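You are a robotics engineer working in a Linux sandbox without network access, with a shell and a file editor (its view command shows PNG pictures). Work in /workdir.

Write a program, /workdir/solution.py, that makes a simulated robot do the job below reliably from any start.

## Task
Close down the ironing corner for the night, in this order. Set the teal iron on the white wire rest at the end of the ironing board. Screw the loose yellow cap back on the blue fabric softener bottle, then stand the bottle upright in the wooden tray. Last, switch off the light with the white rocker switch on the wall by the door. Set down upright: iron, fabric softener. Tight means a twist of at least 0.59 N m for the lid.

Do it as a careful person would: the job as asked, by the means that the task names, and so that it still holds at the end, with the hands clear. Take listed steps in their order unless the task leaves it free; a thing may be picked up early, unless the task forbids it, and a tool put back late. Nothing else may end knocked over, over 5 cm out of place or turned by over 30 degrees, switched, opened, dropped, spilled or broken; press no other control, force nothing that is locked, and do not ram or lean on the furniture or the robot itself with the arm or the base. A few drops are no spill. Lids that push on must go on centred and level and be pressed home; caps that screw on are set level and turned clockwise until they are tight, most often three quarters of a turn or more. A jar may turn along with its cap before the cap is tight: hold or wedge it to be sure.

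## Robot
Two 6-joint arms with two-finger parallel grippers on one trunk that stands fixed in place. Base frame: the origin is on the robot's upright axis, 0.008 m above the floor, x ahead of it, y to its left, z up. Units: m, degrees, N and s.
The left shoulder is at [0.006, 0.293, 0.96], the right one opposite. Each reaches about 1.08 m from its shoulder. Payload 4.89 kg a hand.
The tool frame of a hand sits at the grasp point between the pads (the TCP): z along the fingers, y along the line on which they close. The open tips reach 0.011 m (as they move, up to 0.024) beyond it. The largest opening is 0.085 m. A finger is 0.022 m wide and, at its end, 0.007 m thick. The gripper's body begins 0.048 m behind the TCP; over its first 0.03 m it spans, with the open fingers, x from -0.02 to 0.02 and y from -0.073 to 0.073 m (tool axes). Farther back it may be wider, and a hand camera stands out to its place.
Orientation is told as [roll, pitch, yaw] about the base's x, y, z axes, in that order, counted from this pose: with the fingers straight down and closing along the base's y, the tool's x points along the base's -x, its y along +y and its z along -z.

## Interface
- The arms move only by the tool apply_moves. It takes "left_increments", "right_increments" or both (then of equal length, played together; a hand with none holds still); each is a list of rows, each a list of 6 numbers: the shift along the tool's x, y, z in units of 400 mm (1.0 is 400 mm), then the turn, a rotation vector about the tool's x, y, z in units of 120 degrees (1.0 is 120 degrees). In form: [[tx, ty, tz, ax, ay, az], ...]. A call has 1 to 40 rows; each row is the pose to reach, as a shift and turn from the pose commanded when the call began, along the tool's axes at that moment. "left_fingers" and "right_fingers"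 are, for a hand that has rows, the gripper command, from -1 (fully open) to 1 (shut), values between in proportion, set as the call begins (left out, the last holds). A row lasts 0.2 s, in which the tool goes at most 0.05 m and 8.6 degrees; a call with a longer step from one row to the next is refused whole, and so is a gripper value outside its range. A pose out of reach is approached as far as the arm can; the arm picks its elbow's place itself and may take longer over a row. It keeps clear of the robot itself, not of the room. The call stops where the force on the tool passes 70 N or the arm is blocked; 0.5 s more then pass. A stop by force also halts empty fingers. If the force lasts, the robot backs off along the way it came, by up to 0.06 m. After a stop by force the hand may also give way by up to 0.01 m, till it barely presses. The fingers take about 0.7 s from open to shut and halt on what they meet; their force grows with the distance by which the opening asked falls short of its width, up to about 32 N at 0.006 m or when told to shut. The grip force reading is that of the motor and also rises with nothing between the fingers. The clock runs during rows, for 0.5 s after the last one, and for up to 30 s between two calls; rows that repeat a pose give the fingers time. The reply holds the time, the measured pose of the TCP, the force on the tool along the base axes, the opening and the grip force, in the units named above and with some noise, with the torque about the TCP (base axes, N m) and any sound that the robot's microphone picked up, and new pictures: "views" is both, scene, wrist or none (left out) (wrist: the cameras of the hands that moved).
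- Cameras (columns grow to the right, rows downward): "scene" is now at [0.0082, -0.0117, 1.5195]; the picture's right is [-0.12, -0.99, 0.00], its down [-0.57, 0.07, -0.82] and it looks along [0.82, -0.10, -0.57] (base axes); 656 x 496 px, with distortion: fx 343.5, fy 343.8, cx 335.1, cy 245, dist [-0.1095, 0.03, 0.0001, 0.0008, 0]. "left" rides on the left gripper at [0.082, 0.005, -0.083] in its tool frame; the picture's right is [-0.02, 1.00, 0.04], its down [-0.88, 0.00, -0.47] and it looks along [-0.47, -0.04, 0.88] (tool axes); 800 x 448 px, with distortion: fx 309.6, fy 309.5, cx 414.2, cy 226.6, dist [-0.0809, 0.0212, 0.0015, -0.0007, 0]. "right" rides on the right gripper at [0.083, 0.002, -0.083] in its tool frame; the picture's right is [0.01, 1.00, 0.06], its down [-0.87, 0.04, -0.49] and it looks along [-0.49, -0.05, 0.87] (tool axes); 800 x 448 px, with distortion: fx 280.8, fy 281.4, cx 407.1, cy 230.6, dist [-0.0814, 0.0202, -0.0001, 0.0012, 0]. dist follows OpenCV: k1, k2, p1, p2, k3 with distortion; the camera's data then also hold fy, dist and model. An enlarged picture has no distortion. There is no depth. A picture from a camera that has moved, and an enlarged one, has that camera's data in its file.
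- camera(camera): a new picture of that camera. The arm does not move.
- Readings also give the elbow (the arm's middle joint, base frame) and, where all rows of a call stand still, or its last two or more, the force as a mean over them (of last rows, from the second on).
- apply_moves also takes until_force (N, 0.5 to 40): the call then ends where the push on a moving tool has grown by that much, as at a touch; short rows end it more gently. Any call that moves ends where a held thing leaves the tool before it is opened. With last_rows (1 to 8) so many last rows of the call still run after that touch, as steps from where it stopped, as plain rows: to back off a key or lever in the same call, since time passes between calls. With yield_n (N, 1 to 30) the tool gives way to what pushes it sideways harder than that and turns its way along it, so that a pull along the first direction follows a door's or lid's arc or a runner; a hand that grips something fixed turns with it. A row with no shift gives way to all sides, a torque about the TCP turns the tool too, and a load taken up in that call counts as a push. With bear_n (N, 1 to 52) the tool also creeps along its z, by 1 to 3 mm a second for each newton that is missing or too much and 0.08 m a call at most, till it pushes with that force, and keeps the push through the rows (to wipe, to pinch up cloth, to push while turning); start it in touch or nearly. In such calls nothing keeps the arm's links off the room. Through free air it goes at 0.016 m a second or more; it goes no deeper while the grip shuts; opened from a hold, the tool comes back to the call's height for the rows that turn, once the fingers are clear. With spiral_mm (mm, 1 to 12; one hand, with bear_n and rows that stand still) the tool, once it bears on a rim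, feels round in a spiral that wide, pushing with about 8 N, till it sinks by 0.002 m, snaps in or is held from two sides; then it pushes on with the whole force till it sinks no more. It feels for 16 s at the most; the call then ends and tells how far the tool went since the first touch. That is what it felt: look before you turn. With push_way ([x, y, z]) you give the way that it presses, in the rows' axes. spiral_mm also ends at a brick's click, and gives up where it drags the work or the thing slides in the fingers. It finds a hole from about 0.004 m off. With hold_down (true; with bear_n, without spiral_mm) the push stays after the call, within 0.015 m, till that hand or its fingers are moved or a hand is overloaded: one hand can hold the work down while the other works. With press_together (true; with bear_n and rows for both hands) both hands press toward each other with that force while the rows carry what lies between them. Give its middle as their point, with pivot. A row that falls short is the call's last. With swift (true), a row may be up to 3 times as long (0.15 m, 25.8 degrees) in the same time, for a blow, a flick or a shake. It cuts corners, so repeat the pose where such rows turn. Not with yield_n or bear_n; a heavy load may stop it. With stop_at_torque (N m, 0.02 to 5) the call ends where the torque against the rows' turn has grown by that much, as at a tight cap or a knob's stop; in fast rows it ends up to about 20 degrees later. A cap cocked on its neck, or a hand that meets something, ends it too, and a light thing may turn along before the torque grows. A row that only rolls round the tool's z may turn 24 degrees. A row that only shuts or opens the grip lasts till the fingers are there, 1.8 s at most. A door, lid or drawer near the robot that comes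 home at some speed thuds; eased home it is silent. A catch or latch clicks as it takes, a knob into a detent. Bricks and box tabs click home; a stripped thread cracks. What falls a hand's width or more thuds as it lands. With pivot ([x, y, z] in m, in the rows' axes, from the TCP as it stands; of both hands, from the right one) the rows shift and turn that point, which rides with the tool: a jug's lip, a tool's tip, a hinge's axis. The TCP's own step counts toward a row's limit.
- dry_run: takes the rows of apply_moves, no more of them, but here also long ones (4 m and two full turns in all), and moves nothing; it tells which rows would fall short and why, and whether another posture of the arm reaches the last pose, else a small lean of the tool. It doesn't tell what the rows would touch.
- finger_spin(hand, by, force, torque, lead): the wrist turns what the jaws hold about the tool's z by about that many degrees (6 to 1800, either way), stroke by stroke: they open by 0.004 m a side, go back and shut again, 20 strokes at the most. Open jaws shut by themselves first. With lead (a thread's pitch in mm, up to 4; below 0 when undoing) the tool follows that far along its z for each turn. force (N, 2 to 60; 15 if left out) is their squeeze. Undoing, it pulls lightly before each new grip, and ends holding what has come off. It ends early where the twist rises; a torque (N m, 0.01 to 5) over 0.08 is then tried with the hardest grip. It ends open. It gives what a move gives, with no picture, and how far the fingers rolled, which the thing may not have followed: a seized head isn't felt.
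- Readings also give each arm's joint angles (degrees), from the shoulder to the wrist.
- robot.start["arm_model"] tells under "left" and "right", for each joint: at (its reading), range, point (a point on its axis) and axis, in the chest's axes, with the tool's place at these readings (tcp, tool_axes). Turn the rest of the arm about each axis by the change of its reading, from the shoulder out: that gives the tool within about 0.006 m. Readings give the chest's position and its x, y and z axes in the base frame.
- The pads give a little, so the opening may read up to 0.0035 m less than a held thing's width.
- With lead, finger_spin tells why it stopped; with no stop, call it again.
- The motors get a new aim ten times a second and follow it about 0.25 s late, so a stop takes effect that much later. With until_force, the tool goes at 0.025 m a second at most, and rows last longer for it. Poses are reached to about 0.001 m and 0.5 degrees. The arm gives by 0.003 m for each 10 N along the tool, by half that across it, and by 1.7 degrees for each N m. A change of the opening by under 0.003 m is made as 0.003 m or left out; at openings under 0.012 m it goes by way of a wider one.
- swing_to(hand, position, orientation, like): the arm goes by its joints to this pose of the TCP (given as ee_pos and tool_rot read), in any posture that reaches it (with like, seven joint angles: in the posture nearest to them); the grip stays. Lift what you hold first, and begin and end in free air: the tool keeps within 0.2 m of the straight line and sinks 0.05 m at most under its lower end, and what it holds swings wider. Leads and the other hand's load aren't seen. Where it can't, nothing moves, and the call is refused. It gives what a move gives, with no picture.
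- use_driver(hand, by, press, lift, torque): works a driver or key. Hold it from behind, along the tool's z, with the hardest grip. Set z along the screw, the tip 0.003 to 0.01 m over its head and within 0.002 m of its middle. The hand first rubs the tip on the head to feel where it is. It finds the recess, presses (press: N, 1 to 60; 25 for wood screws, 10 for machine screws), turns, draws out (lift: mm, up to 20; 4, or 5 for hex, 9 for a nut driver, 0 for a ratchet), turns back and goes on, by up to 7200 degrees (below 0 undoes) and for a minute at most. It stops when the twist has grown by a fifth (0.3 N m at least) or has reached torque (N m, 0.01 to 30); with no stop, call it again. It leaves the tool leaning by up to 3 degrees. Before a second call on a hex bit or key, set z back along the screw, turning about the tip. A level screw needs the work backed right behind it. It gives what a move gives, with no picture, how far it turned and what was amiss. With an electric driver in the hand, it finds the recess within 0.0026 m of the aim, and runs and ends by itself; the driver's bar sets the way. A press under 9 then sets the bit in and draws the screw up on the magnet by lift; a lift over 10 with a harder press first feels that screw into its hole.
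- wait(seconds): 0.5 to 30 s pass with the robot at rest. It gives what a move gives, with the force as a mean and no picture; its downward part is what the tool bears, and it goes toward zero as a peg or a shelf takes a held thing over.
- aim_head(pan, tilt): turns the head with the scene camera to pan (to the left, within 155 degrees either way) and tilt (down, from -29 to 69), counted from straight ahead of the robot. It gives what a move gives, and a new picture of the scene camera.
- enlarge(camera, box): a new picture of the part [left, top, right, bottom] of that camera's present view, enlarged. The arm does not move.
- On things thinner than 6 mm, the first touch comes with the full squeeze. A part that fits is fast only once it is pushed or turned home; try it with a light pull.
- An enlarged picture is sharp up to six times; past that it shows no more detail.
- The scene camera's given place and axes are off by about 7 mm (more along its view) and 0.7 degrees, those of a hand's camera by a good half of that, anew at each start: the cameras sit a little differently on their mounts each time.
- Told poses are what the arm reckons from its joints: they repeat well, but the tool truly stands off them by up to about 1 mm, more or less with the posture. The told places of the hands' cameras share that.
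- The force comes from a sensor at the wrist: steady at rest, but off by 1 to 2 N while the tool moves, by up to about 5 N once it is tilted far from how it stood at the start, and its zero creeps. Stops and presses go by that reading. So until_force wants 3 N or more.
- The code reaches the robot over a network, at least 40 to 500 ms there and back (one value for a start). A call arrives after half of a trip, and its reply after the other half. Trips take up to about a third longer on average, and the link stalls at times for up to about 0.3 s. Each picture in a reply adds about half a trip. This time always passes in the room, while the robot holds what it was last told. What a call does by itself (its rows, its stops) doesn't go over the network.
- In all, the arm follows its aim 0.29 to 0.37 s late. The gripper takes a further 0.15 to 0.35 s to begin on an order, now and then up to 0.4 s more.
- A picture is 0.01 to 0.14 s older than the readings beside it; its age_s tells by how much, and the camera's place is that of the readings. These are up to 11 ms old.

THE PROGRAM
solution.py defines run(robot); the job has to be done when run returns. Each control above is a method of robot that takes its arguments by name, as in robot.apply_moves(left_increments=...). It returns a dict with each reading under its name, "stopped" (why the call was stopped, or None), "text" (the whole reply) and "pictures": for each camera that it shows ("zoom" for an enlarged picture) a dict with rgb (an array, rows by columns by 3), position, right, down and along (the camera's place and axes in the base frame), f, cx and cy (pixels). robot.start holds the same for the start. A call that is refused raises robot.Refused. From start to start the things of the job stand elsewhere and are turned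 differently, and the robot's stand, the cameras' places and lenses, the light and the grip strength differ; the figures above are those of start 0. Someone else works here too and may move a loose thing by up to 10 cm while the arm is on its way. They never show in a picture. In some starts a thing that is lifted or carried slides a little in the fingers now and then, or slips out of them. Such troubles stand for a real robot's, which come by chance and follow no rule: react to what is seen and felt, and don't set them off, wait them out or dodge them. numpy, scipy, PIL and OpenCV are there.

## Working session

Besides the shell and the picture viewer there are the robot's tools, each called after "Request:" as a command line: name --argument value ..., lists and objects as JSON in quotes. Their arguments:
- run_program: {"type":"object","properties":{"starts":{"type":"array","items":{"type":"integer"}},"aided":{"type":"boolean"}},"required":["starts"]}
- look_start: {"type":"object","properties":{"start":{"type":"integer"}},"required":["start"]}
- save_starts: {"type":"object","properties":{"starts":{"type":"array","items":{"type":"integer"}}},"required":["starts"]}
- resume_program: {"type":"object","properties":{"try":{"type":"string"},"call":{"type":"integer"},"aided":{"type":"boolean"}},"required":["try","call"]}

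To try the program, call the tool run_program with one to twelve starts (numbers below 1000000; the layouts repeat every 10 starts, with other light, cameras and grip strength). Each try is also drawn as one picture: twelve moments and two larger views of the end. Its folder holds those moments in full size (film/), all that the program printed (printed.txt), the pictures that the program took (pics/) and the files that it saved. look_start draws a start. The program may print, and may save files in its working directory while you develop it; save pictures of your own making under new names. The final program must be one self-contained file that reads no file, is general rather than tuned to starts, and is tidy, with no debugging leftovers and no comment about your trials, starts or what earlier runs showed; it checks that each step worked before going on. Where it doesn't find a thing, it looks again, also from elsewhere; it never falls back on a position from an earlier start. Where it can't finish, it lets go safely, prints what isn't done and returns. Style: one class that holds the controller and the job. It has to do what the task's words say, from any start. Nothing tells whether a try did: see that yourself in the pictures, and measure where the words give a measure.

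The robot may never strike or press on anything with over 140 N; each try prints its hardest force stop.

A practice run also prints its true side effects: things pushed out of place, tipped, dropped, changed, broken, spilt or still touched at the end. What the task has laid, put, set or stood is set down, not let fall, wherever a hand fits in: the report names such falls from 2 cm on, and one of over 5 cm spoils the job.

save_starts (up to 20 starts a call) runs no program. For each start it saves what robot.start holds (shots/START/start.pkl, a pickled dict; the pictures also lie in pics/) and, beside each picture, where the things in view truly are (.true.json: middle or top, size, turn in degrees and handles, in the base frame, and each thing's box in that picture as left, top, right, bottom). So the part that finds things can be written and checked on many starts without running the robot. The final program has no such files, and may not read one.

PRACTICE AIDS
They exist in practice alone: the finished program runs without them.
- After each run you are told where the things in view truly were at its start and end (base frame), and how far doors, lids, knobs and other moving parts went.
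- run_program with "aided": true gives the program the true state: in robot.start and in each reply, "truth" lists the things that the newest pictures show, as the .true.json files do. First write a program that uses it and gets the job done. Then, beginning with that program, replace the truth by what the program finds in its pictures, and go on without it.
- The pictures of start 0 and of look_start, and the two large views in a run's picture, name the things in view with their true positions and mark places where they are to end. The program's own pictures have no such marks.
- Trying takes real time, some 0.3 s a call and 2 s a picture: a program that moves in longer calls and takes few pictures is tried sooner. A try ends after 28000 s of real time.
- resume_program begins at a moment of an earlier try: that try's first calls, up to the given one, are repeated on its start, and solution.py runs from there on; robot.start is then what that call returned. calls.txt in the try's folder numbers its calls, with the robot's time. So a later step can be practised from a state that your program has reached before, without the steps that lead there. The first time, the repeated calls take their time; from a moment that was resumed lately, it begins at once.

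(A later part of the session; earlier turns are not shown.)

View /workdir/v/lastlit.png

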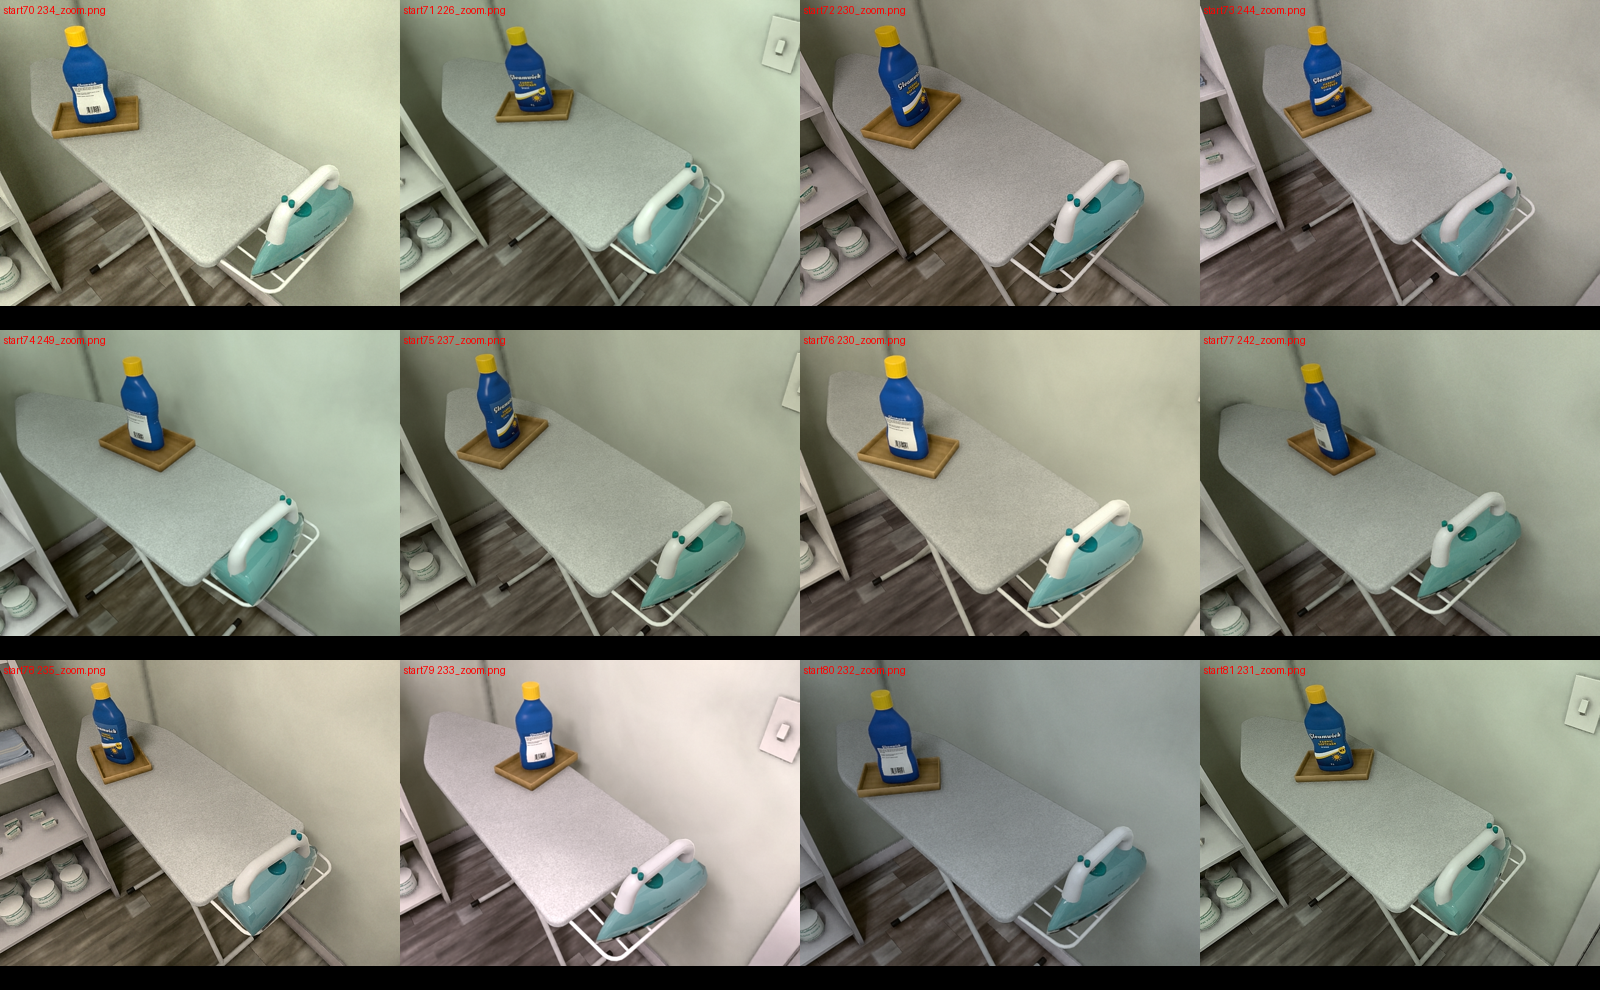

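Request:
run_program --starts '[123452,987653,400004,777775,31416,271827,555558,909099,640320,161801,8484,222227]'

```text
start 123452: the program ran to its end; ended at 463 s after 209 calls; force stops 0; side effects: none; picture: runs/034_start123452/film.png
truly, at the start (base frame, m): iron middle [0.524, 0.119, 0.955], turned -57.0 degrees; ironing board iron rest top [0.461, -0.038, 0.861], turned 48.0 degrees; fabric softener middle [0.707, 0.156, 1.011], turned -75.0 degrees; guest amenity tray top [0.842, 0.442, 0.886], turned -18.0 degrees; laundry light switch middle [0.663, -0.382, 1.201], turned to 12.0 degrees (shut -12.0, open 12.0); iron heat dial middle [0.532, 0.107, 0.959], turned to 0.0 degrees (shut 0.0, open 270.0)
truly, at the end (base frame, m): iron middle [0.453, -0.042, 0.937], turned -42.0 degrees; fabric softener middle [0.841, 0.44, 1.018], turned -18.0 degrees; guest amenity tray top [0.842, 0.442, 0.886], turned -18.0 degrees; laundry light switch middle [0.663, -0.382, 1.2], turned to -12.0 degrees (shut -12.0, open 12.0)
truly, parts that move: laundry light switch turns from -12 (shut) to 12 (open) degrees: 12 at the start, -12 to 12 on the way, -12 at the end; iron heat dial turns from 0 (shut) to 270 (open) degrees: 0 at the start, 0 to 0 on the way, 0 at the end; laundry door knob turns from 0 (shut) to 50 (open) degrees: -0 at the start, -0 to -0 on the way, -0 at the end
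The ironing corner is closed down.

start 987653: the program ran to its end; ended at 404 s after 211 calls; force stops 0; side effects: none; picture: runs/034_start987653/film.png
truly, at the start (base frame, m): iron middle [0.539, -0.089, 0.96], turned 134.0 degrees; ironing board iron rest top [0.453, -0.193, 0.866], turned 39.0 degrees; fabric softener middle [0.719, 0.009, 1.016], turned -138.0 degrees; guest amenity tray top [0.859, 0.22, 0.891], turned -55.0 degrees; laundry light switch middle [0.585, -0.469, 1.206], turned to 12.0 degrees (shut -12.0, open 12.0)
truly, at the end (base frame, m): iron middle [0.447, -0.196, 0.942], turned 128.0 degrees; fabric softener middle [0.853, 0.219, 1.022], turned -55.0 degrees; guest amenity tray top [0.859, 0.22, 0.891], turned -55.0 degrees; laundry light switch middle [0.585, -0.469, 1.205], turned to -12.0 degrees (shut -12.0, open 12.0)
truly, parts that move: laundry light switch turns from -12 (shut) to 12 (open) degrees: 12 at the start, -12 to 12 on the way, -12 at the end; iron heat dial turns from 0 (shut) to 270 (open) degrees: 0 at the start, 0 to 0 on the way, 0 at the end; laundry door knob turns from 0 (shut) to 50 (open) degrees: -0 at the start, -0 to -0 on the way, -0 at the end
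The ironing corner is closed down.

start 400004: the program ran to its end; ended at 839 s after 508 calls; force stops 0; side effects: none; picture: runs/034_start400004/film.png
truly, at the start (base frame, m): iron middle [0.754, 0.028, 0.947], turned -146.0 degrees; ironing board iron rest top [0.541, -0.058, 0.853], turned 50.0 degrees; fabric softener middle [0.761, 0.4, 1.003], turned 7.0 degrees; guest amenity tray top [0.946, 0.3, 0.878], turned 58.0 degrees; laundry light switch middle [0.655, -0.387, 1.193], turned to 12.0 degrees (shut -12.0, open 12.0)
truly, at the end (base frame, m): iron middle [0.534, -0.062, 0.929], turned 140.0 degrees; fabric softener middle [0.953, 0.3, 1.009], turned 62.0 degrees; guest amenity tray top [0.946, 0.3, 0.878], turned 58.0 degrees; laundry light switch middle [0.655, -0.387, 1.192], turned to -12.0 degrees (shut -12.0, open 12.0)
truly, parts that move: laundry light switch turns from -12 (shut) to 12 (open) degrees: 12 at the start, -12 to 12 on the way, -12 at the end; iron heat dial turns from 0 (shut) to 270 (open) degrees: 0 at the start, 0 to 0 on the way, 0 at the end; laundry door knob turns from 0 (shut) to 50 (open) degrees: -0 at the start, -0 to -0 on the way, -0 at the end
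Trying to set the iron on the wire rest: the iron no longer hangs in the fingers.
Trying to withdraw the left hand: the iron slipped out of the fingers.
Trying to set the iron on the wire rest: the iron can't be grasped.
Trying to set the iron on the wire rest: the iron can't be grasped.
Trying to set the iron on the wire rest: the iron can't be grasped.
The ironing corner is closed down.

start 777775: the program ran to its end; ended at 418 s after 211 calls; force stops 0; side effects: none; picture: runs/034_start777775/film.png
truly, at the start (base frame, m): iron middle [0.583, -0.01, 0.95], turned -36.0 degrees; ironing board iron rest top [0.482, -0.126, 0.856], turned 43.0 degrees; fabric softener middle [0.799, -0.041, 1.006], turned 38.0 degrees; guest amenity tray top [0.961, 0.38, 0.881], turned -21.0 degrees; laundry light switch middle [0.667, -0.36, 1.196], turned to 12.0 degrees (shut -12.0, open 12.0)
truly, at the end (base frame, m): iron middle [0.474, -0.129, 0.932], turned -47.0 degrees; fabric softener middle [0.963, 0.379, 1.012], turned 10.0 degrees; guest amenity tray top [0.961, 0.38, 0.881], turned -21.0 degrees; laundry light switch middle [0.667, -0.36, 1.195], turned to -12.0 degrees (shut -12.0, open 12.0)
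truly, parts that move: laundry light switch turns from -12 (shut) to 12 (open) degrees: 12 at the start, -12 to 12 on the way, -12 at the end; iron heat dial turns from 0 (shut) to 270 (open) degrees: 0 at the start, 0 to 0 on the way, 0 at the end; laundry door knob turns from 0 (shut) to 50 (open) degrees: -0 at the start, -0 to -0 on the way, -0 at the end
The ironing corner is closed down.

start 31416: the program ran to its end; ended at 400 s after 209 calls; force stops 0; side effects: none; picture: runs/034_start31416/film.png
truly, at the start (base frame, m): iron middle [0.613, -0.069, 0.964], turned -37.0 degrees; ironing board iron rest top [0.484, -0.181, 0.87], turned 39.0 degrees; fabric softener middle [0.738, 0.008, 1.02], turned -16.0 degrees; guest amenity tray top [0.863, 0.212, 0.894], turned -111.0 degrees; laundry light switch middle [0.644, -0.435, 1.21], turned to 12.0 degrees (shut -12.0, open 12.0)
truly, at the end (base frame, m): iron middle [0.476, -0.185, 0.946], turned -51.0 degrees; fabric softener middle [0.862, 0.21, 1.026], turned 69.0 degrees; guest amenity tray top [0.863, 0.212, 0.894], turned -111.0 degrees; laundry light switch middle [0.644, -0.435, 1.209], turned to -12.0 degrees (shut -12.0, open 12.0)
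truly, parts that move: laundry light switch turns from -12 (shut) to 12 (open) degrees: 12 at the start, -12 to 12 on the way, -12 at the end; iron heat dial turns from 0 (shut) to 270 (open) degrees: 0 at the start, 0 to 0 on the way, 0 at the end; laundry door knob turns from 0 (shut) to 50 (open) degrees: -0 at the start, -0 to -0 on the way, -0 at the end
The ironing corner is closed down.

start 271827: the program ran to its end; ended at 394 s after 209 calls; force stops 0; side effects: none; picture: runs/034_start271827/film.png
truly, at the start (base frame, m): iron middle [0.695, 0.196, 0.957], turned -41.0 degrees; ironing board iron rest top [0.576, 0.057, 0.863], turned 51.0 degrees; fabric softener middle [0.805, 0.251, 1.013], turned 130.0 degrees; guest amenity tray top [1.007, 0.489, 0.888], turned -130.0 degrees; laundry light switch middle [0.671, -0.297, 1.203], turned to 12.0 degrees (shut -12.0, open 12.0)
truly, at the end (base frame, m): iron middle [0.568, 0.053, 0.939], turned -40.0 degrees; fabric softener middle [1.008, 0.49, 1.019], turned 51.0 degrees; guest amenity tray top [1.007, 0.489, 0.888], turned -130.0 degrees; laundry light switch middle [0.671, -0.297, 1.202], turned to -12.0 degrees (shut -12.0, open 12.0)
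truly, parts that move: laundry light switch turns from -12 (shut) to 12 (open) degrees: 12 at the start, -12 to 12 on the way, -12 at the end; iron heat dial turns from 0 (shut) to 270 (open) degrees: 0 at the start, 0 to 0 on the way, 0 at the end; laundry door knob turns from 0 (shut) to 50 (open) degrees: -0 at the start, -0 to -0 on the way, -0 at the end
The ironing corner is closed down.

start 555558: the program ran to its end; ended at 503 s after 261 calls; force stops 0; side effects: none; picture: runs/034_start555558/film.png
truly, at the start (base frame, m): iron middle [0.612, 0.003, 0.955], turned 93.0 degrees; ironing board iron rest top [0.459, -0.072, 0.86], turned 41.0 degrees; fabric softener middle [0.818, 0.186, 1.011], turned -32.0 degrees; guest amenity tray top [0.963, 0.447, 0.885], turned -150.0 degrees; laundry light switch middle [0.583, -0.402, 1.201], turned to 12.0 degrees (shut -12.0, open 12.0)
truly, at the end (base frame, m): iron middle [0.451, -0.075, 0.937], turned 130.0 degrees; fabric softener middle [0.966, 0.444, 1.017], turned -116.0 degrees; guest amenity tray top [0.963, 0.447, 0.885], turned -150.0 degrees; laundry light switch middle [0.583, -0.402, 1.2], turned to -12.0 degrees (shut -12.0, open 12.0)
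truly, parts that move: laundry light switch turns from -12 (shut) to 12 (open) degrees: 12 at the start, -12 to 12 on the way, -12 at the end; iron heat dial turns from 0 (shut) to 270 (open) degrees: 0 at the start, 0 to 0 on the way, 0 at the end; laundry door knob turns from 0 (shut) to 50 (open) degrees: -0 at the start, -0 to -0 on the way, -0 at the end
Trying to screw the cap on the bottle: the bottle no longer hangs in the fingers.
The ironing corner is closed down.

start 909099: the program ran to its end; ended at 463 s after 208 calls; force stops 0; side effects: none; picture: runs/034_start909099/film.png
truly, at the start (base frame, m): iron middle [0.579, -0.009, 0.96], turned -61.0 degrees; ironing board iron rest top [0.432, -0.124, 0.865], turned 40.0 degrees; fabric softener middle [0.719, 0.032, 1.015], turned -34.0 degrees; guest amenity tray top [0.943, 0.169, 0.89], turned 144.0 degrees; laundry light switch middle [0.59, -0.38, 1.205], turned to 12.0 degrees (shut -12.0, open 12.0)
truly, at the end (base frame, m): iron middle [0.422, -0.127, 0.941], turned -50.0 degrees; fabric softener middle [0.945, 0.165, 1.022], turned 113.0 degrees; guest amenity tray top [0.943, 0.169, 0.89], turned 144.0 degrees; laundry light switch middle [0.59, -0.38, 1.204], turned to -12.0 degrees (shut -12.0, open 12.0)
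truly, parts that move: laundry light switch turns from -12 (shut) to 12 (open) degrees: 12 at the start, -12 to 12 on the way, -12 at the end; iron heat dial turns from 0 (shut) to 270 (open) degrees: 0 at the start, 0 to 0 on the way, 0 at the end; laundry door knob turns from 0 (shut) to 50 (open) degrees: -0 at the start, -0 to -0 on the way, -0 at the end
The ironing corner is closed down.

start 640320: the program ran to its end; ended at 400 s after 211 calls; force stops 0; side effects: none; picture: runs/034_start640320/film.png
truly, at the start (base frame, m): iron middle [0.698, -0.072, 0.947], turned -40.0 degrees; ironing board iron rest top [0.532, -0.136, 0.853], turned 46.0 degrees; fabric softener middle [0.863, 0.174, 1.003], turned 129.0 degrees; guest amenity tray top [0.949, 0.38, 0.878], turned -80.0 degrees; laundry light switch middle [0.615, -0.386, 1.193], turned to 12.0 degrees (shut -12.0, open 12.0)
truly, at the end (base frame, m): iron middle [0.525, -0.138, 0.929], turned -44.0 degrees; fabric softener middle [0.95, 0.38, 1.009], turned 102.0 degrees; guest amenity tray top [0.949, 0.38, 0.878], turned -80.0 degrees; laundry light switch middle [0.615, -0.386, 1.192], turned to -12.0 degrees (shut -12.0, open 12.0)
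truly, parts that move: laundry light switch turns from -12 (shut) to 12 (open) degrees: 12 at the start, -12 to 12 on the way, -12 at the end; iron heat dial turns from 0 (shut) to 270 (open) degrees: 0 at the start, 0 to 0 on the way, 0 at the end; laundry door knob turns from 0 (shut) to 50 (open) degrees: -0 at the start, -0 to -0 on the way, -0 at the end
The ironing corner is closed down.

start 161801: the program ran to its end; ended at 388 s after 206 calls; force stops 0; side effects: none; picture: runs/034_start161801/film.png
truly, at the start (base frame, m): iron middle [0.498, 0.057, 0.959], turned 125.0 degrees; ironing board iron rest top [0.457, -0.053, 0.864], turned 50.0 degrees; fabric softener middle [0.747, 0.155, 1.015], turned -140.0 degrees; guest amenity tray top [0.871, 0.388, 0.889], turned -87.0 degrees; laundry light switch middle [0.654, -0.28, 1.205], turned to 12.0 degrees (shut -12.0, open 12.0); iron heat dial middle [0.489, 0.069, 0.962], turned to 0.0 degrees (shut 0.0, open 270.0)
truly, at the end (base frame, m): iron middle [0.451, -0.058, 0.941], turned 139.0 degrees; fabric softener middle [0.868, 0.387, 1.02], turned -87.0 degrees; guest amenity tray top [0.871, 0.388, 0.889], turned -87.0 degrees; laundry light switch middle [0.654, -0.28, 1.204], turned to -12.0 degrees (shut -12.0, open 12.0)
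truly, parts that move: laundry light switch turns from -12 (shut) to 12 (open) degrees: 12 at the start, -12 to 12 on the way, -12 at the end; iron heat dial turns from 0 (shut) to 270 (open) degrees: 0 at the start, 0 to 0 on the way, 0 at the end; laundry door knob turns from 0 (shut) to 50 (open) degrees: -0 at the start, -0 to -0 on the way, -0 at the end
The ironing corner is closed down.

start 8484: the program ran to its end; ended at 429 s after 237 calls; force stops 0; side effects: none; picture: runs/034_start8484/film.png
truly, at the start (base frame, m): iron middle [0.754, 0.028, 0.947], turned -146.0 degrees; ironing board iron rest top [0.541, -0.058, 0.853], turned 50.0 degrees; fabric softener middle [0.761, 0.4, 1.003], turned 7.0 degrees; guest amenity tray top [0.946, 0.3, 0.878], turned 58.0 degrees; laundry light switch middle [0.655, -0.387, 1.193], turned to 12.0 degrees (shut -12.0, open 12.0)
truly, at the end (base frame, m): iron middle [0.536, -0.064, 0.929], turned 140.0 degrees; fabric softener middle [0.94, 0.303, 1.009], turned 61.0 degrees; laundry light switch middle [0.655, -0.387, 1.192], turned to -12.0 degrees (shut -12.0, open 12.0)
truly, parts that move: laundry light switch turns from -12 (shut) to 12 (open) degrees: 12 at the start, -12 to 12 on the way, -12 at the end; iron heat dial turns from 0 (shut) to 270 (open) degrees: 0 at the start, 0 to 0 on the way, 0 at the end; laundry door knob turns from 0 (shut) to 50 (open) degrees: -0 at the start, -0 to -0 on the way, -0 at the end
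The ironing corner is closed down.

start 222227: the program ran to its end; ended at 387 s after 212 calls; force stops 0; side effects: none; picture: runs/034_start222227/film.png
truly, at the start (base frame, m): iron middle [0.695, 0.196, 0.957], turned -41.0 degrees; ironing board iron rest top [0.576, 0.057, 0.863], turned 51.0 degrees; fabric softener middle [0.805, 0.251, 1.013], turned 130.0 degrees; guest amenity tray top [1.007, 0.489, 0.888], turned -130.0 degrees; laundry light switch middle [0.671, -0.297, 1.203], turned to 12.0 degrees (shut -12.0, open 12.0)
truly, at the end (base frame, m): iron middle [0.569, 0.052, 0.939], turned -39.0 degrees; fabric softener middle [0.981, 0.462, 1.019], turned 50.0 degrees; laundry light switch middle [0.671, -0.297, 1.202], turned to -12.0 degrees (shut -12.0, open 12.0)
truly, parts that move: laundry light switch turns from -12 (shut) to 12 (open) degrees: 12 at the start, -12 to 12 on the way, -12 at the end; iron heat dial turns from 0 (shut) to 270 (open) degrees: 0 at the start, 0 to 0 on the way, 0 at the end; laundry door knob turns from 0 (shut) to 50 (open) degrees: -0 at the start, -0 to -0 on the way, -0 at the end
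The ironing corner is closed down.
```

View /workdir/runs/034_start400004/film.png

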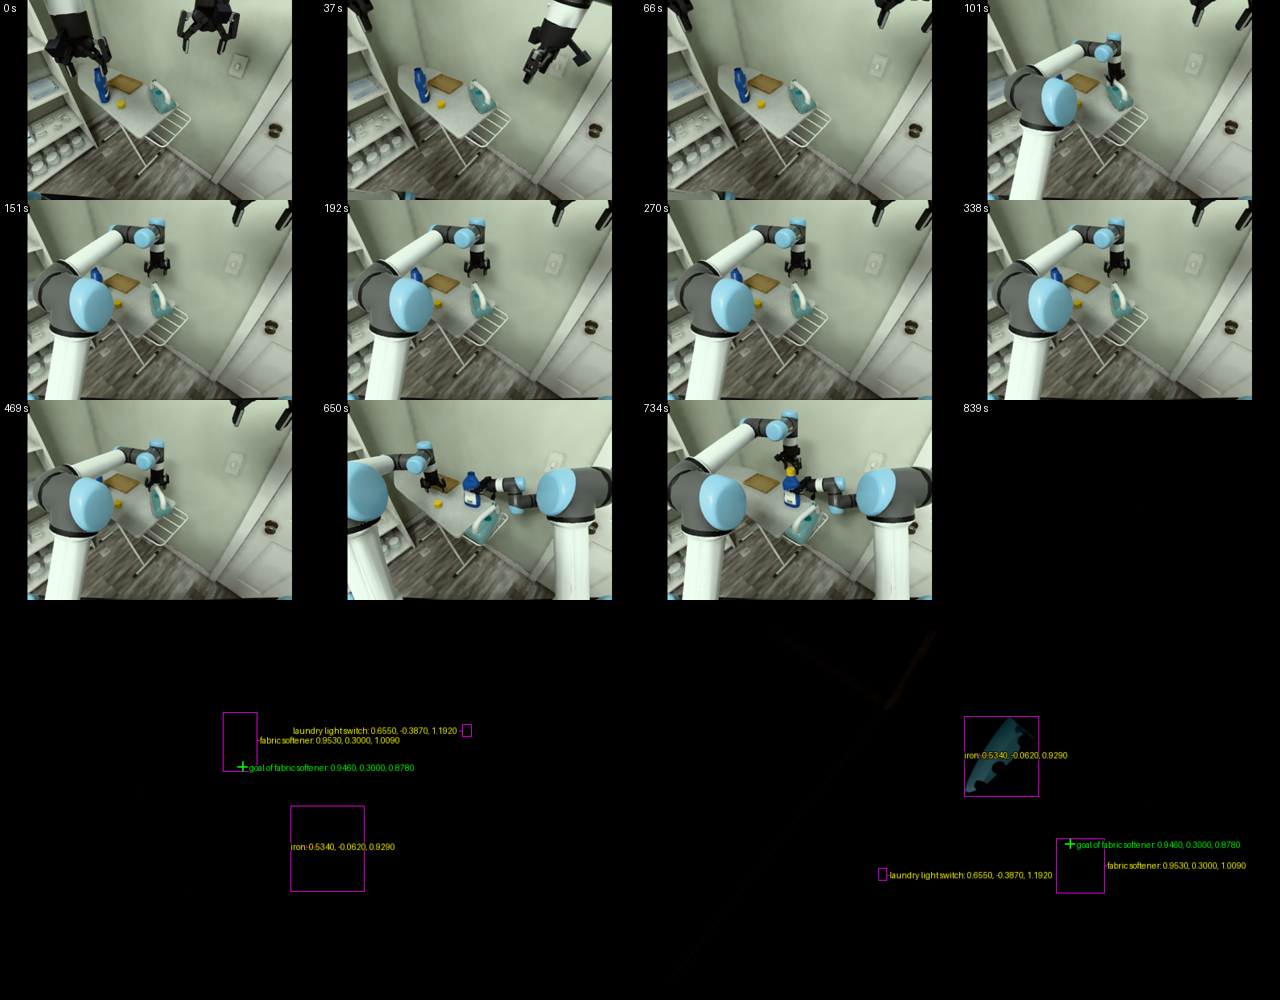

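```bash
cd /workdir && sed -n 30,140p runs/034_start400004/calls.txt | paste - - - - ; ls runs/034_start400004/pics/*.png | xargs -n1 basename | tr '\n' ' '; cat dev/debug_tail.py; cat dev/mont.py; cat dev/replay.py
```

```text
30 61.7 s wait	31 61.9 s camera	32 65.1 s apply_moves	33 66.3 s wait
34 66.4 s camera	35 67.7 s aim_head	36 76.5 s enlarge	37 77.1 s enlarge
38 77.4 s enlarge	39 83.0 s apply_moves	40 84.1 s wait	41 85.3 s wait
42 85.5 s camera	43 85.7 s enlarge	44 89.4 s apply_moves	45 90.6 s wait
46 90.7 s camera	47 91.0 s enlarge	48 95.1 s apply_moves	49 96.3 s wait
50 96.5 s camera	51 96.8 s enlarge	52 99.4 s apply_moves	53 100.8 s apply_moves
54 102.0 s wait	55 107.7 s apply_moves	56 108.8 s wait	57 110.3 s apply_moves
58 111.5 s wait	59 115.2 s apply_moves	60 116.3 s wait	61 119.0 s apply_moves
62 120.7 s apply_moves	63 122.3 s apply_moves	64 127.3 s apply_moves	65 127.5 s enlarge
66 127.8 s enlarge	67 133.2 s apply_moves	68 134.7 s apply_moves	69 135.9 s wait
70 137.1 s wait	71 137.3 s camera	72 137.5 s enlarge	73 141.0 s apply_moves
74 142.2 s wait	75 142.4 s camera	76 142.6 s enlarge	77 146.8 s apply_moves
78 147.9 s wait	79 148.1 s camera	80 148.4 s enlarge	81 150.6 s apply_moves
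82 150.8 s enlarge	83 152.6 s apply_moves	84 153.9 s apply_moves	85 155.4 s apply_moves
86 156.5 s wait	87 157.7 s wait	88 157.9 s camera	89 158.2 s enlarge
90 161.8 s apply_moves	91 163.0 s wait	92 163.2 s camera	93 163.5 s enlarge
94 167.6 s apply_moves	95 168.8 s wait	96 169.0 s camera	97 169.2 s enlarge
98 171.4 s apply_moves	99 171.6 s enlarge	100 173.5 s apply_moves	101 174.8 s apply_moves
102 176.2 s apply_moves	103 177.4 s wait	104 178.6 s wait	105 178.8 s camera
106 179.0 s enlarge	107 182.7 s apply_moves	108 183.9 s wait	109 184.0 s camera
110 184.3 s enlarge	111 188.4 s apply_moves	112 189.6 s wait	113 189.7 s camera
114 190.0 s enlarge	115 192.2 s apply_moves	116 192.4 s enlarge	117 194.3 s apply_moves
118 195.6 s apply_moves	119 197.0 s apply_moves	120 198.2 s wait	121 199.4 s wait
122 199.5 s camera	123 199.8 s enlarge	124 203.5 s apply_moves	125 204.7 s wait
126 204.8 s camera	127 205.1 s enlarge	128 209.3 s apply_moves	129 210.5 s wait
130 210.7 s camera	131 210.9 s enlarge	132 213.2 s apply_moves	133 213.3 s enlarge
134 215.2 s apply_moves	135 220.2 s apply_moves	136 220.4 s enlarge	137 220.8 s enlarge
138 226.2 s apply_moves	139 227.6 s apply_moves	140 228.8 s wait	
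000_left.png 000_right.png 000_scene.png 004_left.png 009_left.png 013_left.png 019_left.png 022_left.png 026_right.png 030_right.png 035_right.png 040_right.png 044_right.png 045_scene.png 046_zoom.png 048_zoom.png 049_zoom.png 054_left.png 055_zoom.png 059_left.png 060_zoom.png 064_left.png 065_zoom.png 083_zoom.png 084_zoom.png 090_left.png 091_zoom.png 095_left.png 096_zoom.png 099_left.png 100_zoom.png 103_zoom.png 109_left.png 110_zoom.png 114_left.png 115_zoom.png 118_left.png 119_zoom.png 122_zoom.png 128_left.png 129_zoom.png 133_left.png 134_zoom.png 137_left.png 138_zoom.png 140_zoom.png 147_left.png 148_zoom.png 152_left.png 153_zoom.png 156_left.png 157_zoom.png 159_zoom.png 163_zoom.png 164_zoom.png 170_left.png 171_zoom.png 174_left.png 175_zoom.png 179_left.png 180_zoom.png 182_zoom.png 188_left.png 189_zoom.png 193_left.png 194_zoom.png 197_left.png 198_zoom.png 200_zoom.png 207_left.png 208_zoom.png 211_left.png 212_zoom.png 215_left.png 216_zoom.png 219_zoom.png 225_left.png 226_zoom.png 229_left.png 230_zoom.png 234_left.png 235_zoom.png 237_zoom.png 240_zoom.png 241_zoom.png 247_left.png 248_zoom.png 251_left.png 252_zoom.png 255_left.png 256_zoom.png 259_zoom.png 265_left.png 266_zoom.png 269_left.png 270_zoom.png 274_left.png 275_zoom.png 277_zoom.png 283_left.png 284_zoom.png 287_left.png 288_zoom.png 292_left.png 293_zoom.png 295_zoom.png 301_left.png 302_zoom.png 305_left.png 306_zoom.png 310_left.png 311_zoom.png 313_zoom.png 316_zoom.png 317_zoom.png 322_left.png 324_zoom.png 327_left.png 328_zoom.png 331_left.png 332_zoom.png 334_zoom.png 340_left.png 341_zoom.png 345_left.png 346_zoom.png 349_left.png 350_zoom.png 352_zoom.png 358_left.png 359_zoom.png 362_left.png 363_zoom.png 367_left.png 368_zoom.png 370_zoom.png 376_left.png 377_zoom.png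 380_left.png 381_zoom.png 384_left.png 385_zoom.png 392_left.png 393_zoom.png 399_left.png 400_zoom.png 404_zoom.png 405_zoom.png 406_zoom.png 411_left.png 412_zoom.png 415_left.png 416_zoom.png 419_left.png 420_zoom.png 432_left.png 433_zoom.png 442_left.png 443_zoom.png 450_right.png 451_zoom.png 454_right.png 455_zoom.png 459_right.png 460_zoom.png 465_left.png 470_left.png 478_left.png 479_zoom.png 482_left.png 483_zoom.png 486_left.png 487_zoom.png 509_zoom.png 510_zoom.png 511_zoom.png 516_left.png 517_zoom.png 520_left.png 521_zoom.png 524_left.png 526_zoom.png 534_left.png 535_zoom.png 541_left.png 542_zoom.png 546_zoom.png 547_zoom.png 556_zoom.png 

# ---- development only
import builtins as _b
_out=[]
def _print(*a): _out.append(' '.join(map(str,a)))
def print(*a): _print(*a);_b.print(*a)
import time as _t, pickle as _p, traceback as _tb
_N={'iron':'iron','bottle':'fabric softener','cap':'lid','tray':'guest amenity tray'}
class _Proxy:
    def __init__(s,robot):
        s._r=robot;s.start=robot.start;s.Refused=robot.Refused;s.log=[('start',{},s.slim(robot.start))];s.T={};s.n=0;s.note(robot.start)
    def slim(s,r):
        r=dict(r);r['pictures']={k:dict(p,rgb=None) for k,p in (r.get('pictures') or {}).items()};return r
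    def note(s,r):
        t=r.get('truth')
        for x in ((t['things'] if isinstance(t,dict) else t) or []):
            o=s.T.get(x['name']);s.T[x['name']]=x
            if o and x['name'] in _N.values() and not (x['name']=='lid' and s.job.cap_tight) and 'centre' in x and 'centre' in o and (norm(np.subtract(x['centre'],o['centre']))>0.004 or abs(x.get('tilt',0)-o.get('tilt',0))>2):
                _print('      TRUE',x['name'],o['centre'],'->',x['centre'],'yaw',o.get('yaw'),x.get('yaw'),'tilt',x.get('tilt'))
    def __getattr__(s,name):
        def f(**k):
            s.n+=1
            try: r=getattr(s._r,name)(**k)
            except s.Refused as e:
                s.log.append((name,k,str(e)));_print('   #',s.n,'REFUSED',e);raise
            s.log.append((name,k,s.slim(r)));s.note(r)
            h=k.get('hand') or ('left' if 'left_increments' in k else 'right')
            extra={a:b for a,b in r.items() if not a.startswith(('left','right','chest','head','pict','truth','text','time','stopp'))}
            if name in('camera','enlarge'): return r
            if r.get('stopped') or extra or name=='finger_spin' or (name=='apply_moves' and len(k)>1):
                _print('   #',s.n,r.get('time_s'),h,{a:b for a,b in k.items() if 'incr' not in a},r.get(h+'_ee_pos'),'F',r.get(h+'_ft_force'),'w',r.get(h+'_grip_width'),(r.get('stopped') or '')[:110],extra or '')
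            return r
        return f
def _report(job,px,tag):
    out=[]
    for n,th in job.things.items():
        t=px.T.get(_N[n])
        if t:
            c=np.array(t.get('centre',t.get('top')),float);B=job.body(n);e=apply(th['pose'],UP*B[:,2].max()/2);e[2]=apply(th['pose'],B)[:,2].min()
            c[2]=t['foot_top_z'][0] if 'foot_top_z' in t else c[2]-.006
            out.append(f"{n} {((e-c)*1000).round(1)} {0 if n=='cap' else (yaw_of(th['pose'])-t['yaw']+90)%(360 if n=='iron' else 180)-90:.0f}d m{th.get('match',0):.2f}")
        else: out.append(f"{n} {(apply(inv(job.board),th['pose'][:3,3])*1000).round()} {yaw_of(inv(job.board)@th['pose']):.0f}d t{tilt_of(th['pose']):.0f} m{th.get('match',0):.2f}")
    _print('     ',tag,' | '.join(out))
def _instrument(job,px):
    def wrap(name):
        f=getattr(job,name)
        def g(*a,**k):
            t0=_t.process_time()
            if name not in('observe','plan_move'): _print(' >',name,[x for x in a if isinstance(x,str)],'call',px.n)
            r=f(*a,**k)
            if name=='observe': _report(job,px,f"#{px.n} "+' '.join(n[0]+('!MOVED' if d else '') for n,d in sorted(r.items())))
            if name=='survey': _report(job,px,str({n:t['size'].round(3).tolist()[:2] for n,t in job.things.items()}))
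            if name=='plan_move':
                B=inv(job.board);_print('      plan',a[0],r[0],'grasp',Rotation.from_matrix((B@job.things[a[0]]['pose']@r[1])[:3,:3]).as_euler('ZXY',degrees=True).round(),'goal',(B@r[2])[:3,3].round(3),round(yaw_of(B@r[2])),f'{_t.process_time()-t0:.1f}s')
            return r
        setattr(job,name,g)
    for n in ('survey','rest_iron','close_bottle','seat_cap','tighten_cap','stow_bottle','switch_off','take','lift','set_down','observe','plan_move','side_views','check_load','right_cap','right_thing'):
        if hasattr(job,n): wrap(n)
def run(robot):
    np.set_printoptions(precision=3,suppress=True,linewidth=200)
    px=_Proxy(robot);t0=_t.process_time()
    try:
        job=IroningCorner(px);_instrument(job,px);px.job=job;globals()['_job']=job
        if '_hook' in globals(): _hook(job,px)
        job.run()
    finally:
        print('cpu',round(_t.process_time()-t0),'calls',px.n,'pictures',sum(len(r['pictures']) for _,_,r in px.log if isinstance(r,dict)))
        if getattr(robot,'offline',False) is True: _b.print('\n'.join(_out))
        else:
            _p.dump(px.log,open('log.pkl','wb'));open('debug.txt','w').write('\n'.join(_out)+'\n')
            _p.dump({k:getattr(job,k,None) for k in ('mounts','board','switch','things')},open('job.pkl','wb'))
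import cv2,numpy as np,sys
def mont(ims,cols=3,w=656,h=496):
    out=[]
    for im in ims:
        if isinstance(im,str): im=cv2.imread(im)
        if im.ndim==2: im=cv2.cvtColor(im,cv2.COLOR_GRAY2BGR)
        s=min(w/im.shape[1],h/im.shape[0]);im=cv2.resize(im,(int(im.shape[1]*s),int(im.shape[0]*s)),interpolation=cv2.INTER_AREA if s<1 else cv2.INTER_LINEAR)
        c=np.zeros((h,w,3),np.uint8);c[:im.shape[0],:im.shape[1]]=im;out.append(c)
    while len(out)%cols: out.append(np.zeros((h,w,3),np.uint8))
    return np.vstack([np.hstack(out[i:i+cols]) for i in range(0,len(out),cols)])
if __name__=='__main__':
    o,cols,w,h=sys.argv[1],*map(int,sys.argv[2:5])
    cv2.imwrite(o,mont(sys.argv[5:],cols,w,h))
exec(open('/workdir/dev/data.py').read())
NAMES={'iron':'iron','bottle':'fabric softener','cap':'lid','tray':'guest amenity tray'}
def replay(run):
    "job, and a list of (call index, view maker, truth so far, state)"
    L=pickle.load(open(f'runs/{run}/log.pkl','rb'));J=pickle.load(open(f'runs/{run}/job.pkl','rb'))
    files=[f for f in sorted(glob.glob(f'runs/{run}/pics/*.png')) if '/000_' not in f]
    class R: pass
    r=R();r.start=dict(L[0][2],pictures={});r.Refused=KeyError
    job=IroningCorner(r);job.__dict__.update(J)
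    job.boxes += [(job.board, *box) for box in BOARD_BOXES];job.walls += [(job.switch, *box) for box in WALL_BOXES]
    out=[];T={};state=L[0][2];k=0
    for i,(c,a,rep) in enumerate(L):
        if not isinstance(rep,dict): continue
        t=rep.get('truth');T=dict(T,**{x['name']:x for x in ((t['things'] if isinstance(t,dict) else t) or [])})
        if 'left_ee_pos' in rep: state=rep
        if i==0: continue
        for cam,p in rep['pictures'].items():
            if k>=len(files): break
            f=files[k];k+=1;assert cam in f,(cam,f)
            def mk(f=f,p=p,cam=cam,state=state):
                job.state=state;v=job.view_of('scene' if cam=='zoom' else cam,dict(p,rgb=cv2.imread(f)[:,:,::-1]));v['file']=f;return v
            out.append((i,cam,mk,T,state))
    return job,out
def paint(v):
    im=v['rgb'][:,:,::-1].copy()//2
    for n,c in {'dark':(60,60,60),'iron':(0,127,0),'bottle':(127,0,0),'cap':(0,127,127),'tray':(0,0,127)}.items(): im[v['masks'][n]]+=np.uint8(c)
    return im
```

```bash
cd /workdir && P=runs/034_start400004/pics; python3 dev/mont.py v/m.png 3 600 400 $P/090_left.png $P/095_left.png $P/099_left.png $P/091_zoom.png $P/096_zoom.png $P/100_zoom.png $P/064_left.png $P/083_zoom.png $P/103_zoom.png; ls $P | head -8; cat $P/099_left.json; cat dev/data.py
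```

```text
000_left.json
000_left.png
000_right.json
000_right.png
000_scene.json
000_scene.png
004_left.json
004_left.png
{"position": [0.6274, -0.0238, 1.0755], "right": [-0.3359, 0.9393, -0.0712], "down": [0.8171, 0.3281, 0.4741], "along": [0.4686, 0.1011, -0.8776], "f": 342.0, "cx": 387.6, "cy": 222.3, "fy": 342.4, "dist": [-0.0951, 0.0161, 0.0016, 0.0021, 0], "model": "radial", "age_s": 0.04}import glob,pickle,json,time,sys
sys.path.insert(0,'/workdir/dev')
from mont import mont
exec(''.join(open(f).read() for f in sorted(glob.glob('/workdir/parts/[0-8]*.py'))))
np.set_printoptions(precision=2,suppress=True,linewidth=200)
def truth(s):
    T={}
    for c in ['scene','left','right']:
        for t in json.load(open(f'/workdir/shots/{s%10}/pics/000_{c}.true.json'))['things']:
            T.setdefault(t['name'],t)
    return T
def views_of(run,cal=True):
    P,T=pickle.load(open(f'/workdir/runs/{run}/pics.pkl','rb'))
    V=[]
    for p in P:
        v=make_view([c for c in MOUNT_SPREAD if p['tag'].startswith(c)][0],p);v['tag']=p['tag'];v['state']=p['state'];V.append(v)
    if cal:
        M=pickle.load(open('/workdir/dev/mounts.pkl','rb'))[int(run.split('start')[1])]
        for v in V: v['pose']=v['told']@M[v['camera']]
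    return V
def true_board(T):
    r=T['ironing board iron rest'];a=T['laundry light switch']['axis']
    return pose(np.array(r['top'])+[0,0,0.019],(r['yaw']+np.degrees(np.arctan2(a[1],a[0])))/2)
def true_pose(t): return pose(t['centre'][:2]+[t['foot_top_z'][0]],t['yaw'])
def m6(M): return np.r_[M[:3,3]*1000,Rotation.from_matrix(M[:3,:3]).as_rotvec(degrees=True)]
def draw(V,name,th,margin=0.015,cols=5,w=320,h=260,out='v/a.png'):
    ims=[]
    for v in V:
        pts=apply(th['pose'],COLOURED[name]*th['size']);px=project(v,pts)[0]
        if not in_frame(v,px).any(): continue
        K=3;im=cv2.resize(v['rgb'][:,:,::-1],None,fx=K,fy=K);px=(px+.5)*K
        cv2.polylines(im,[cv2.convexHull(px.astype(np.int32))],True,(0,0,255),1)
        for p in (patch(v,name,pts,margin) or {'edge':[]})['edge']: cv2.circle(im,tuple(((p+.5)*K).astype(int)),2,(0,255,0),-1)
        a=np.maximum(px.min(0)-40,0).astype(int);b=(px.max(0)+40).astype(int)
        ims.append(im[a[1]:b[1],a[0]:b[0]])
    cv2.imwrite(out,mont(ims,cols,w,h))
def load(run,n):
    p=json.load(open(f'/workdir/runs/{run}/pics/{n}.json'));p['rgb']=cv2.imread(f'/workdir/runs/{run}/pics/{n}.png')[:,:,::-1]
    c=n.split('_')[1];return make_view('scene' if c=='zoom' else c,p)
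```

View /workdir/v/m.png

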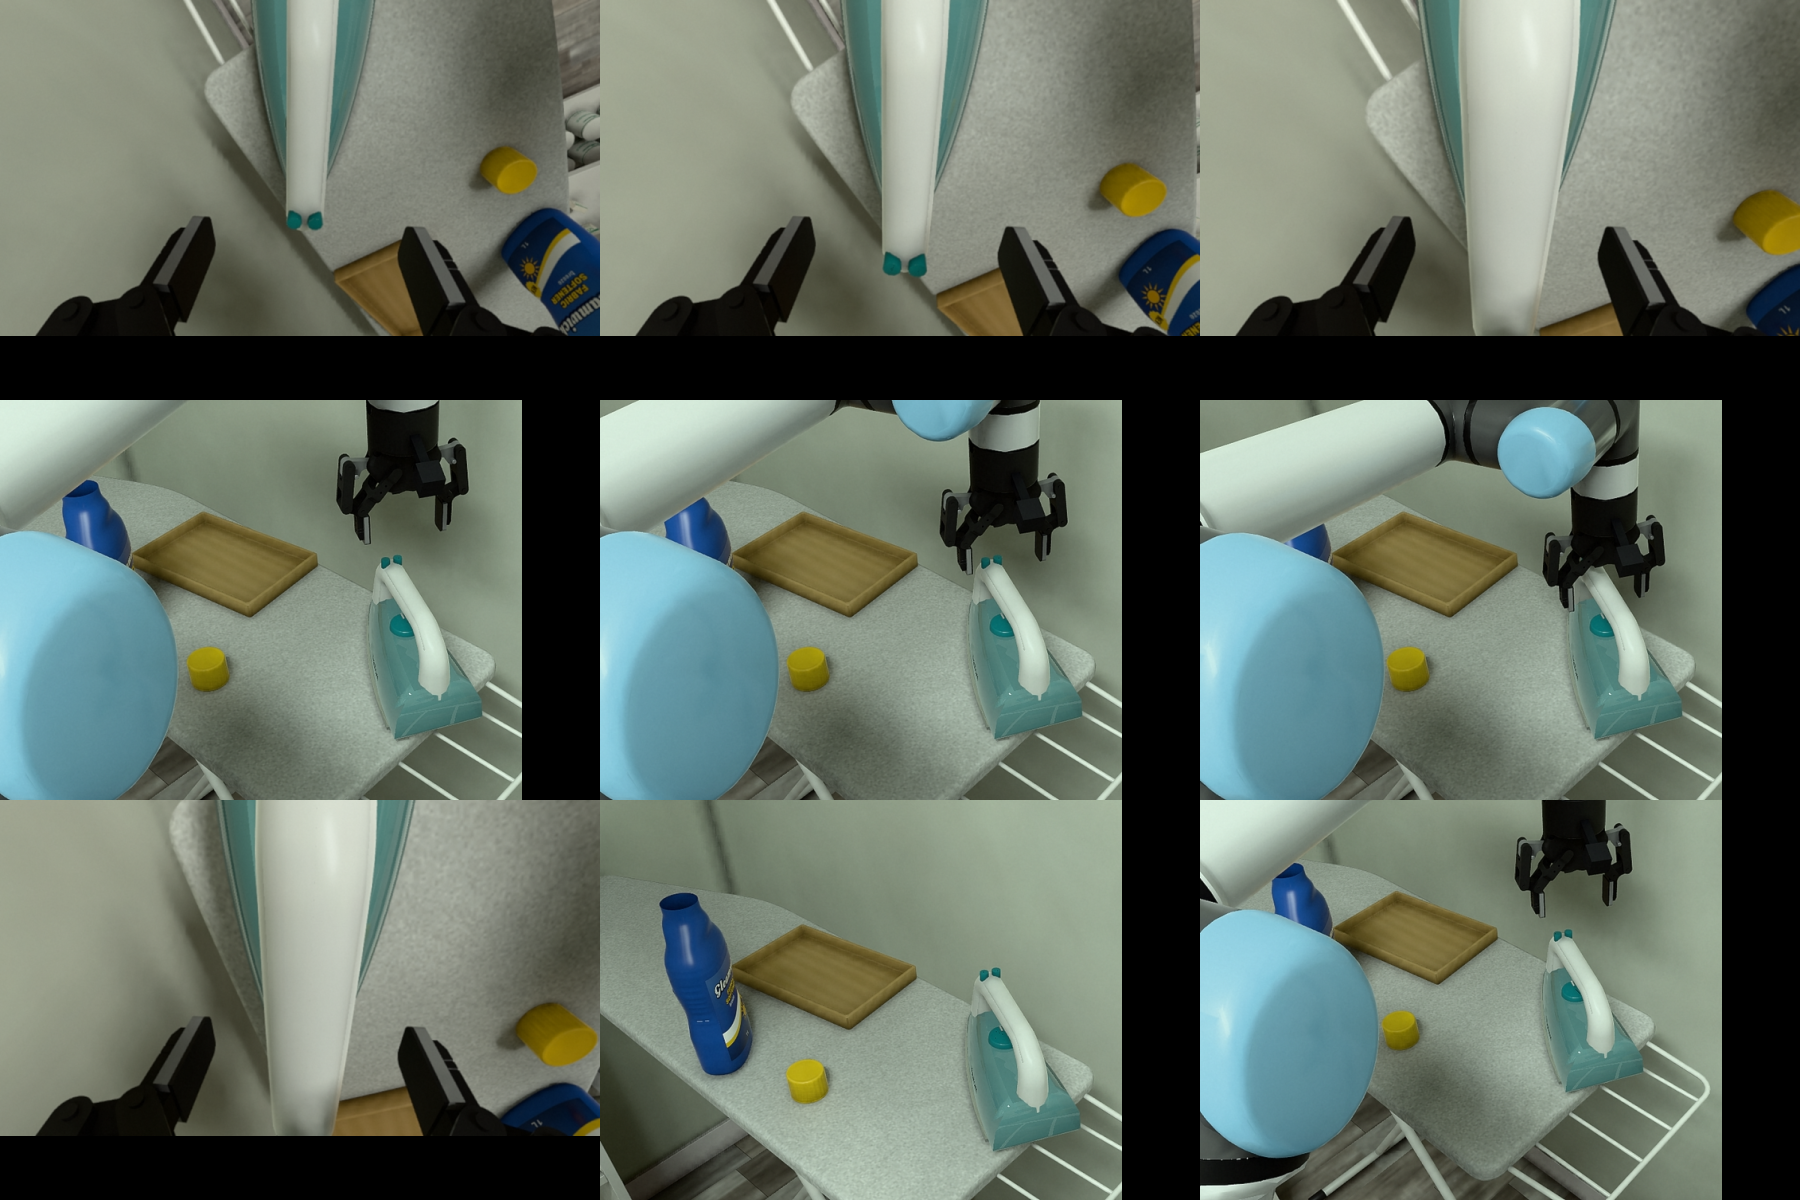

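Request:
save_starts --starts '[400004,8484,73,74]'

```text
shots/400004: start.pkl, pics/000_scene.true.json, pics/000_right.true.json, pics/000_left.true.json
shots/8484: start.pkl, pics/000_scene.true.json, pics/000_right.true.json, pics/000_left.true.json
shots/73: start.pkl, pics/000_scene.true.json, pics/000_right.true.json, pics/000_left.true.json
shots/74: start.pkl, pics/000_scene.true.json, pics/000_right.true.json, pics/000_left.true.json
```

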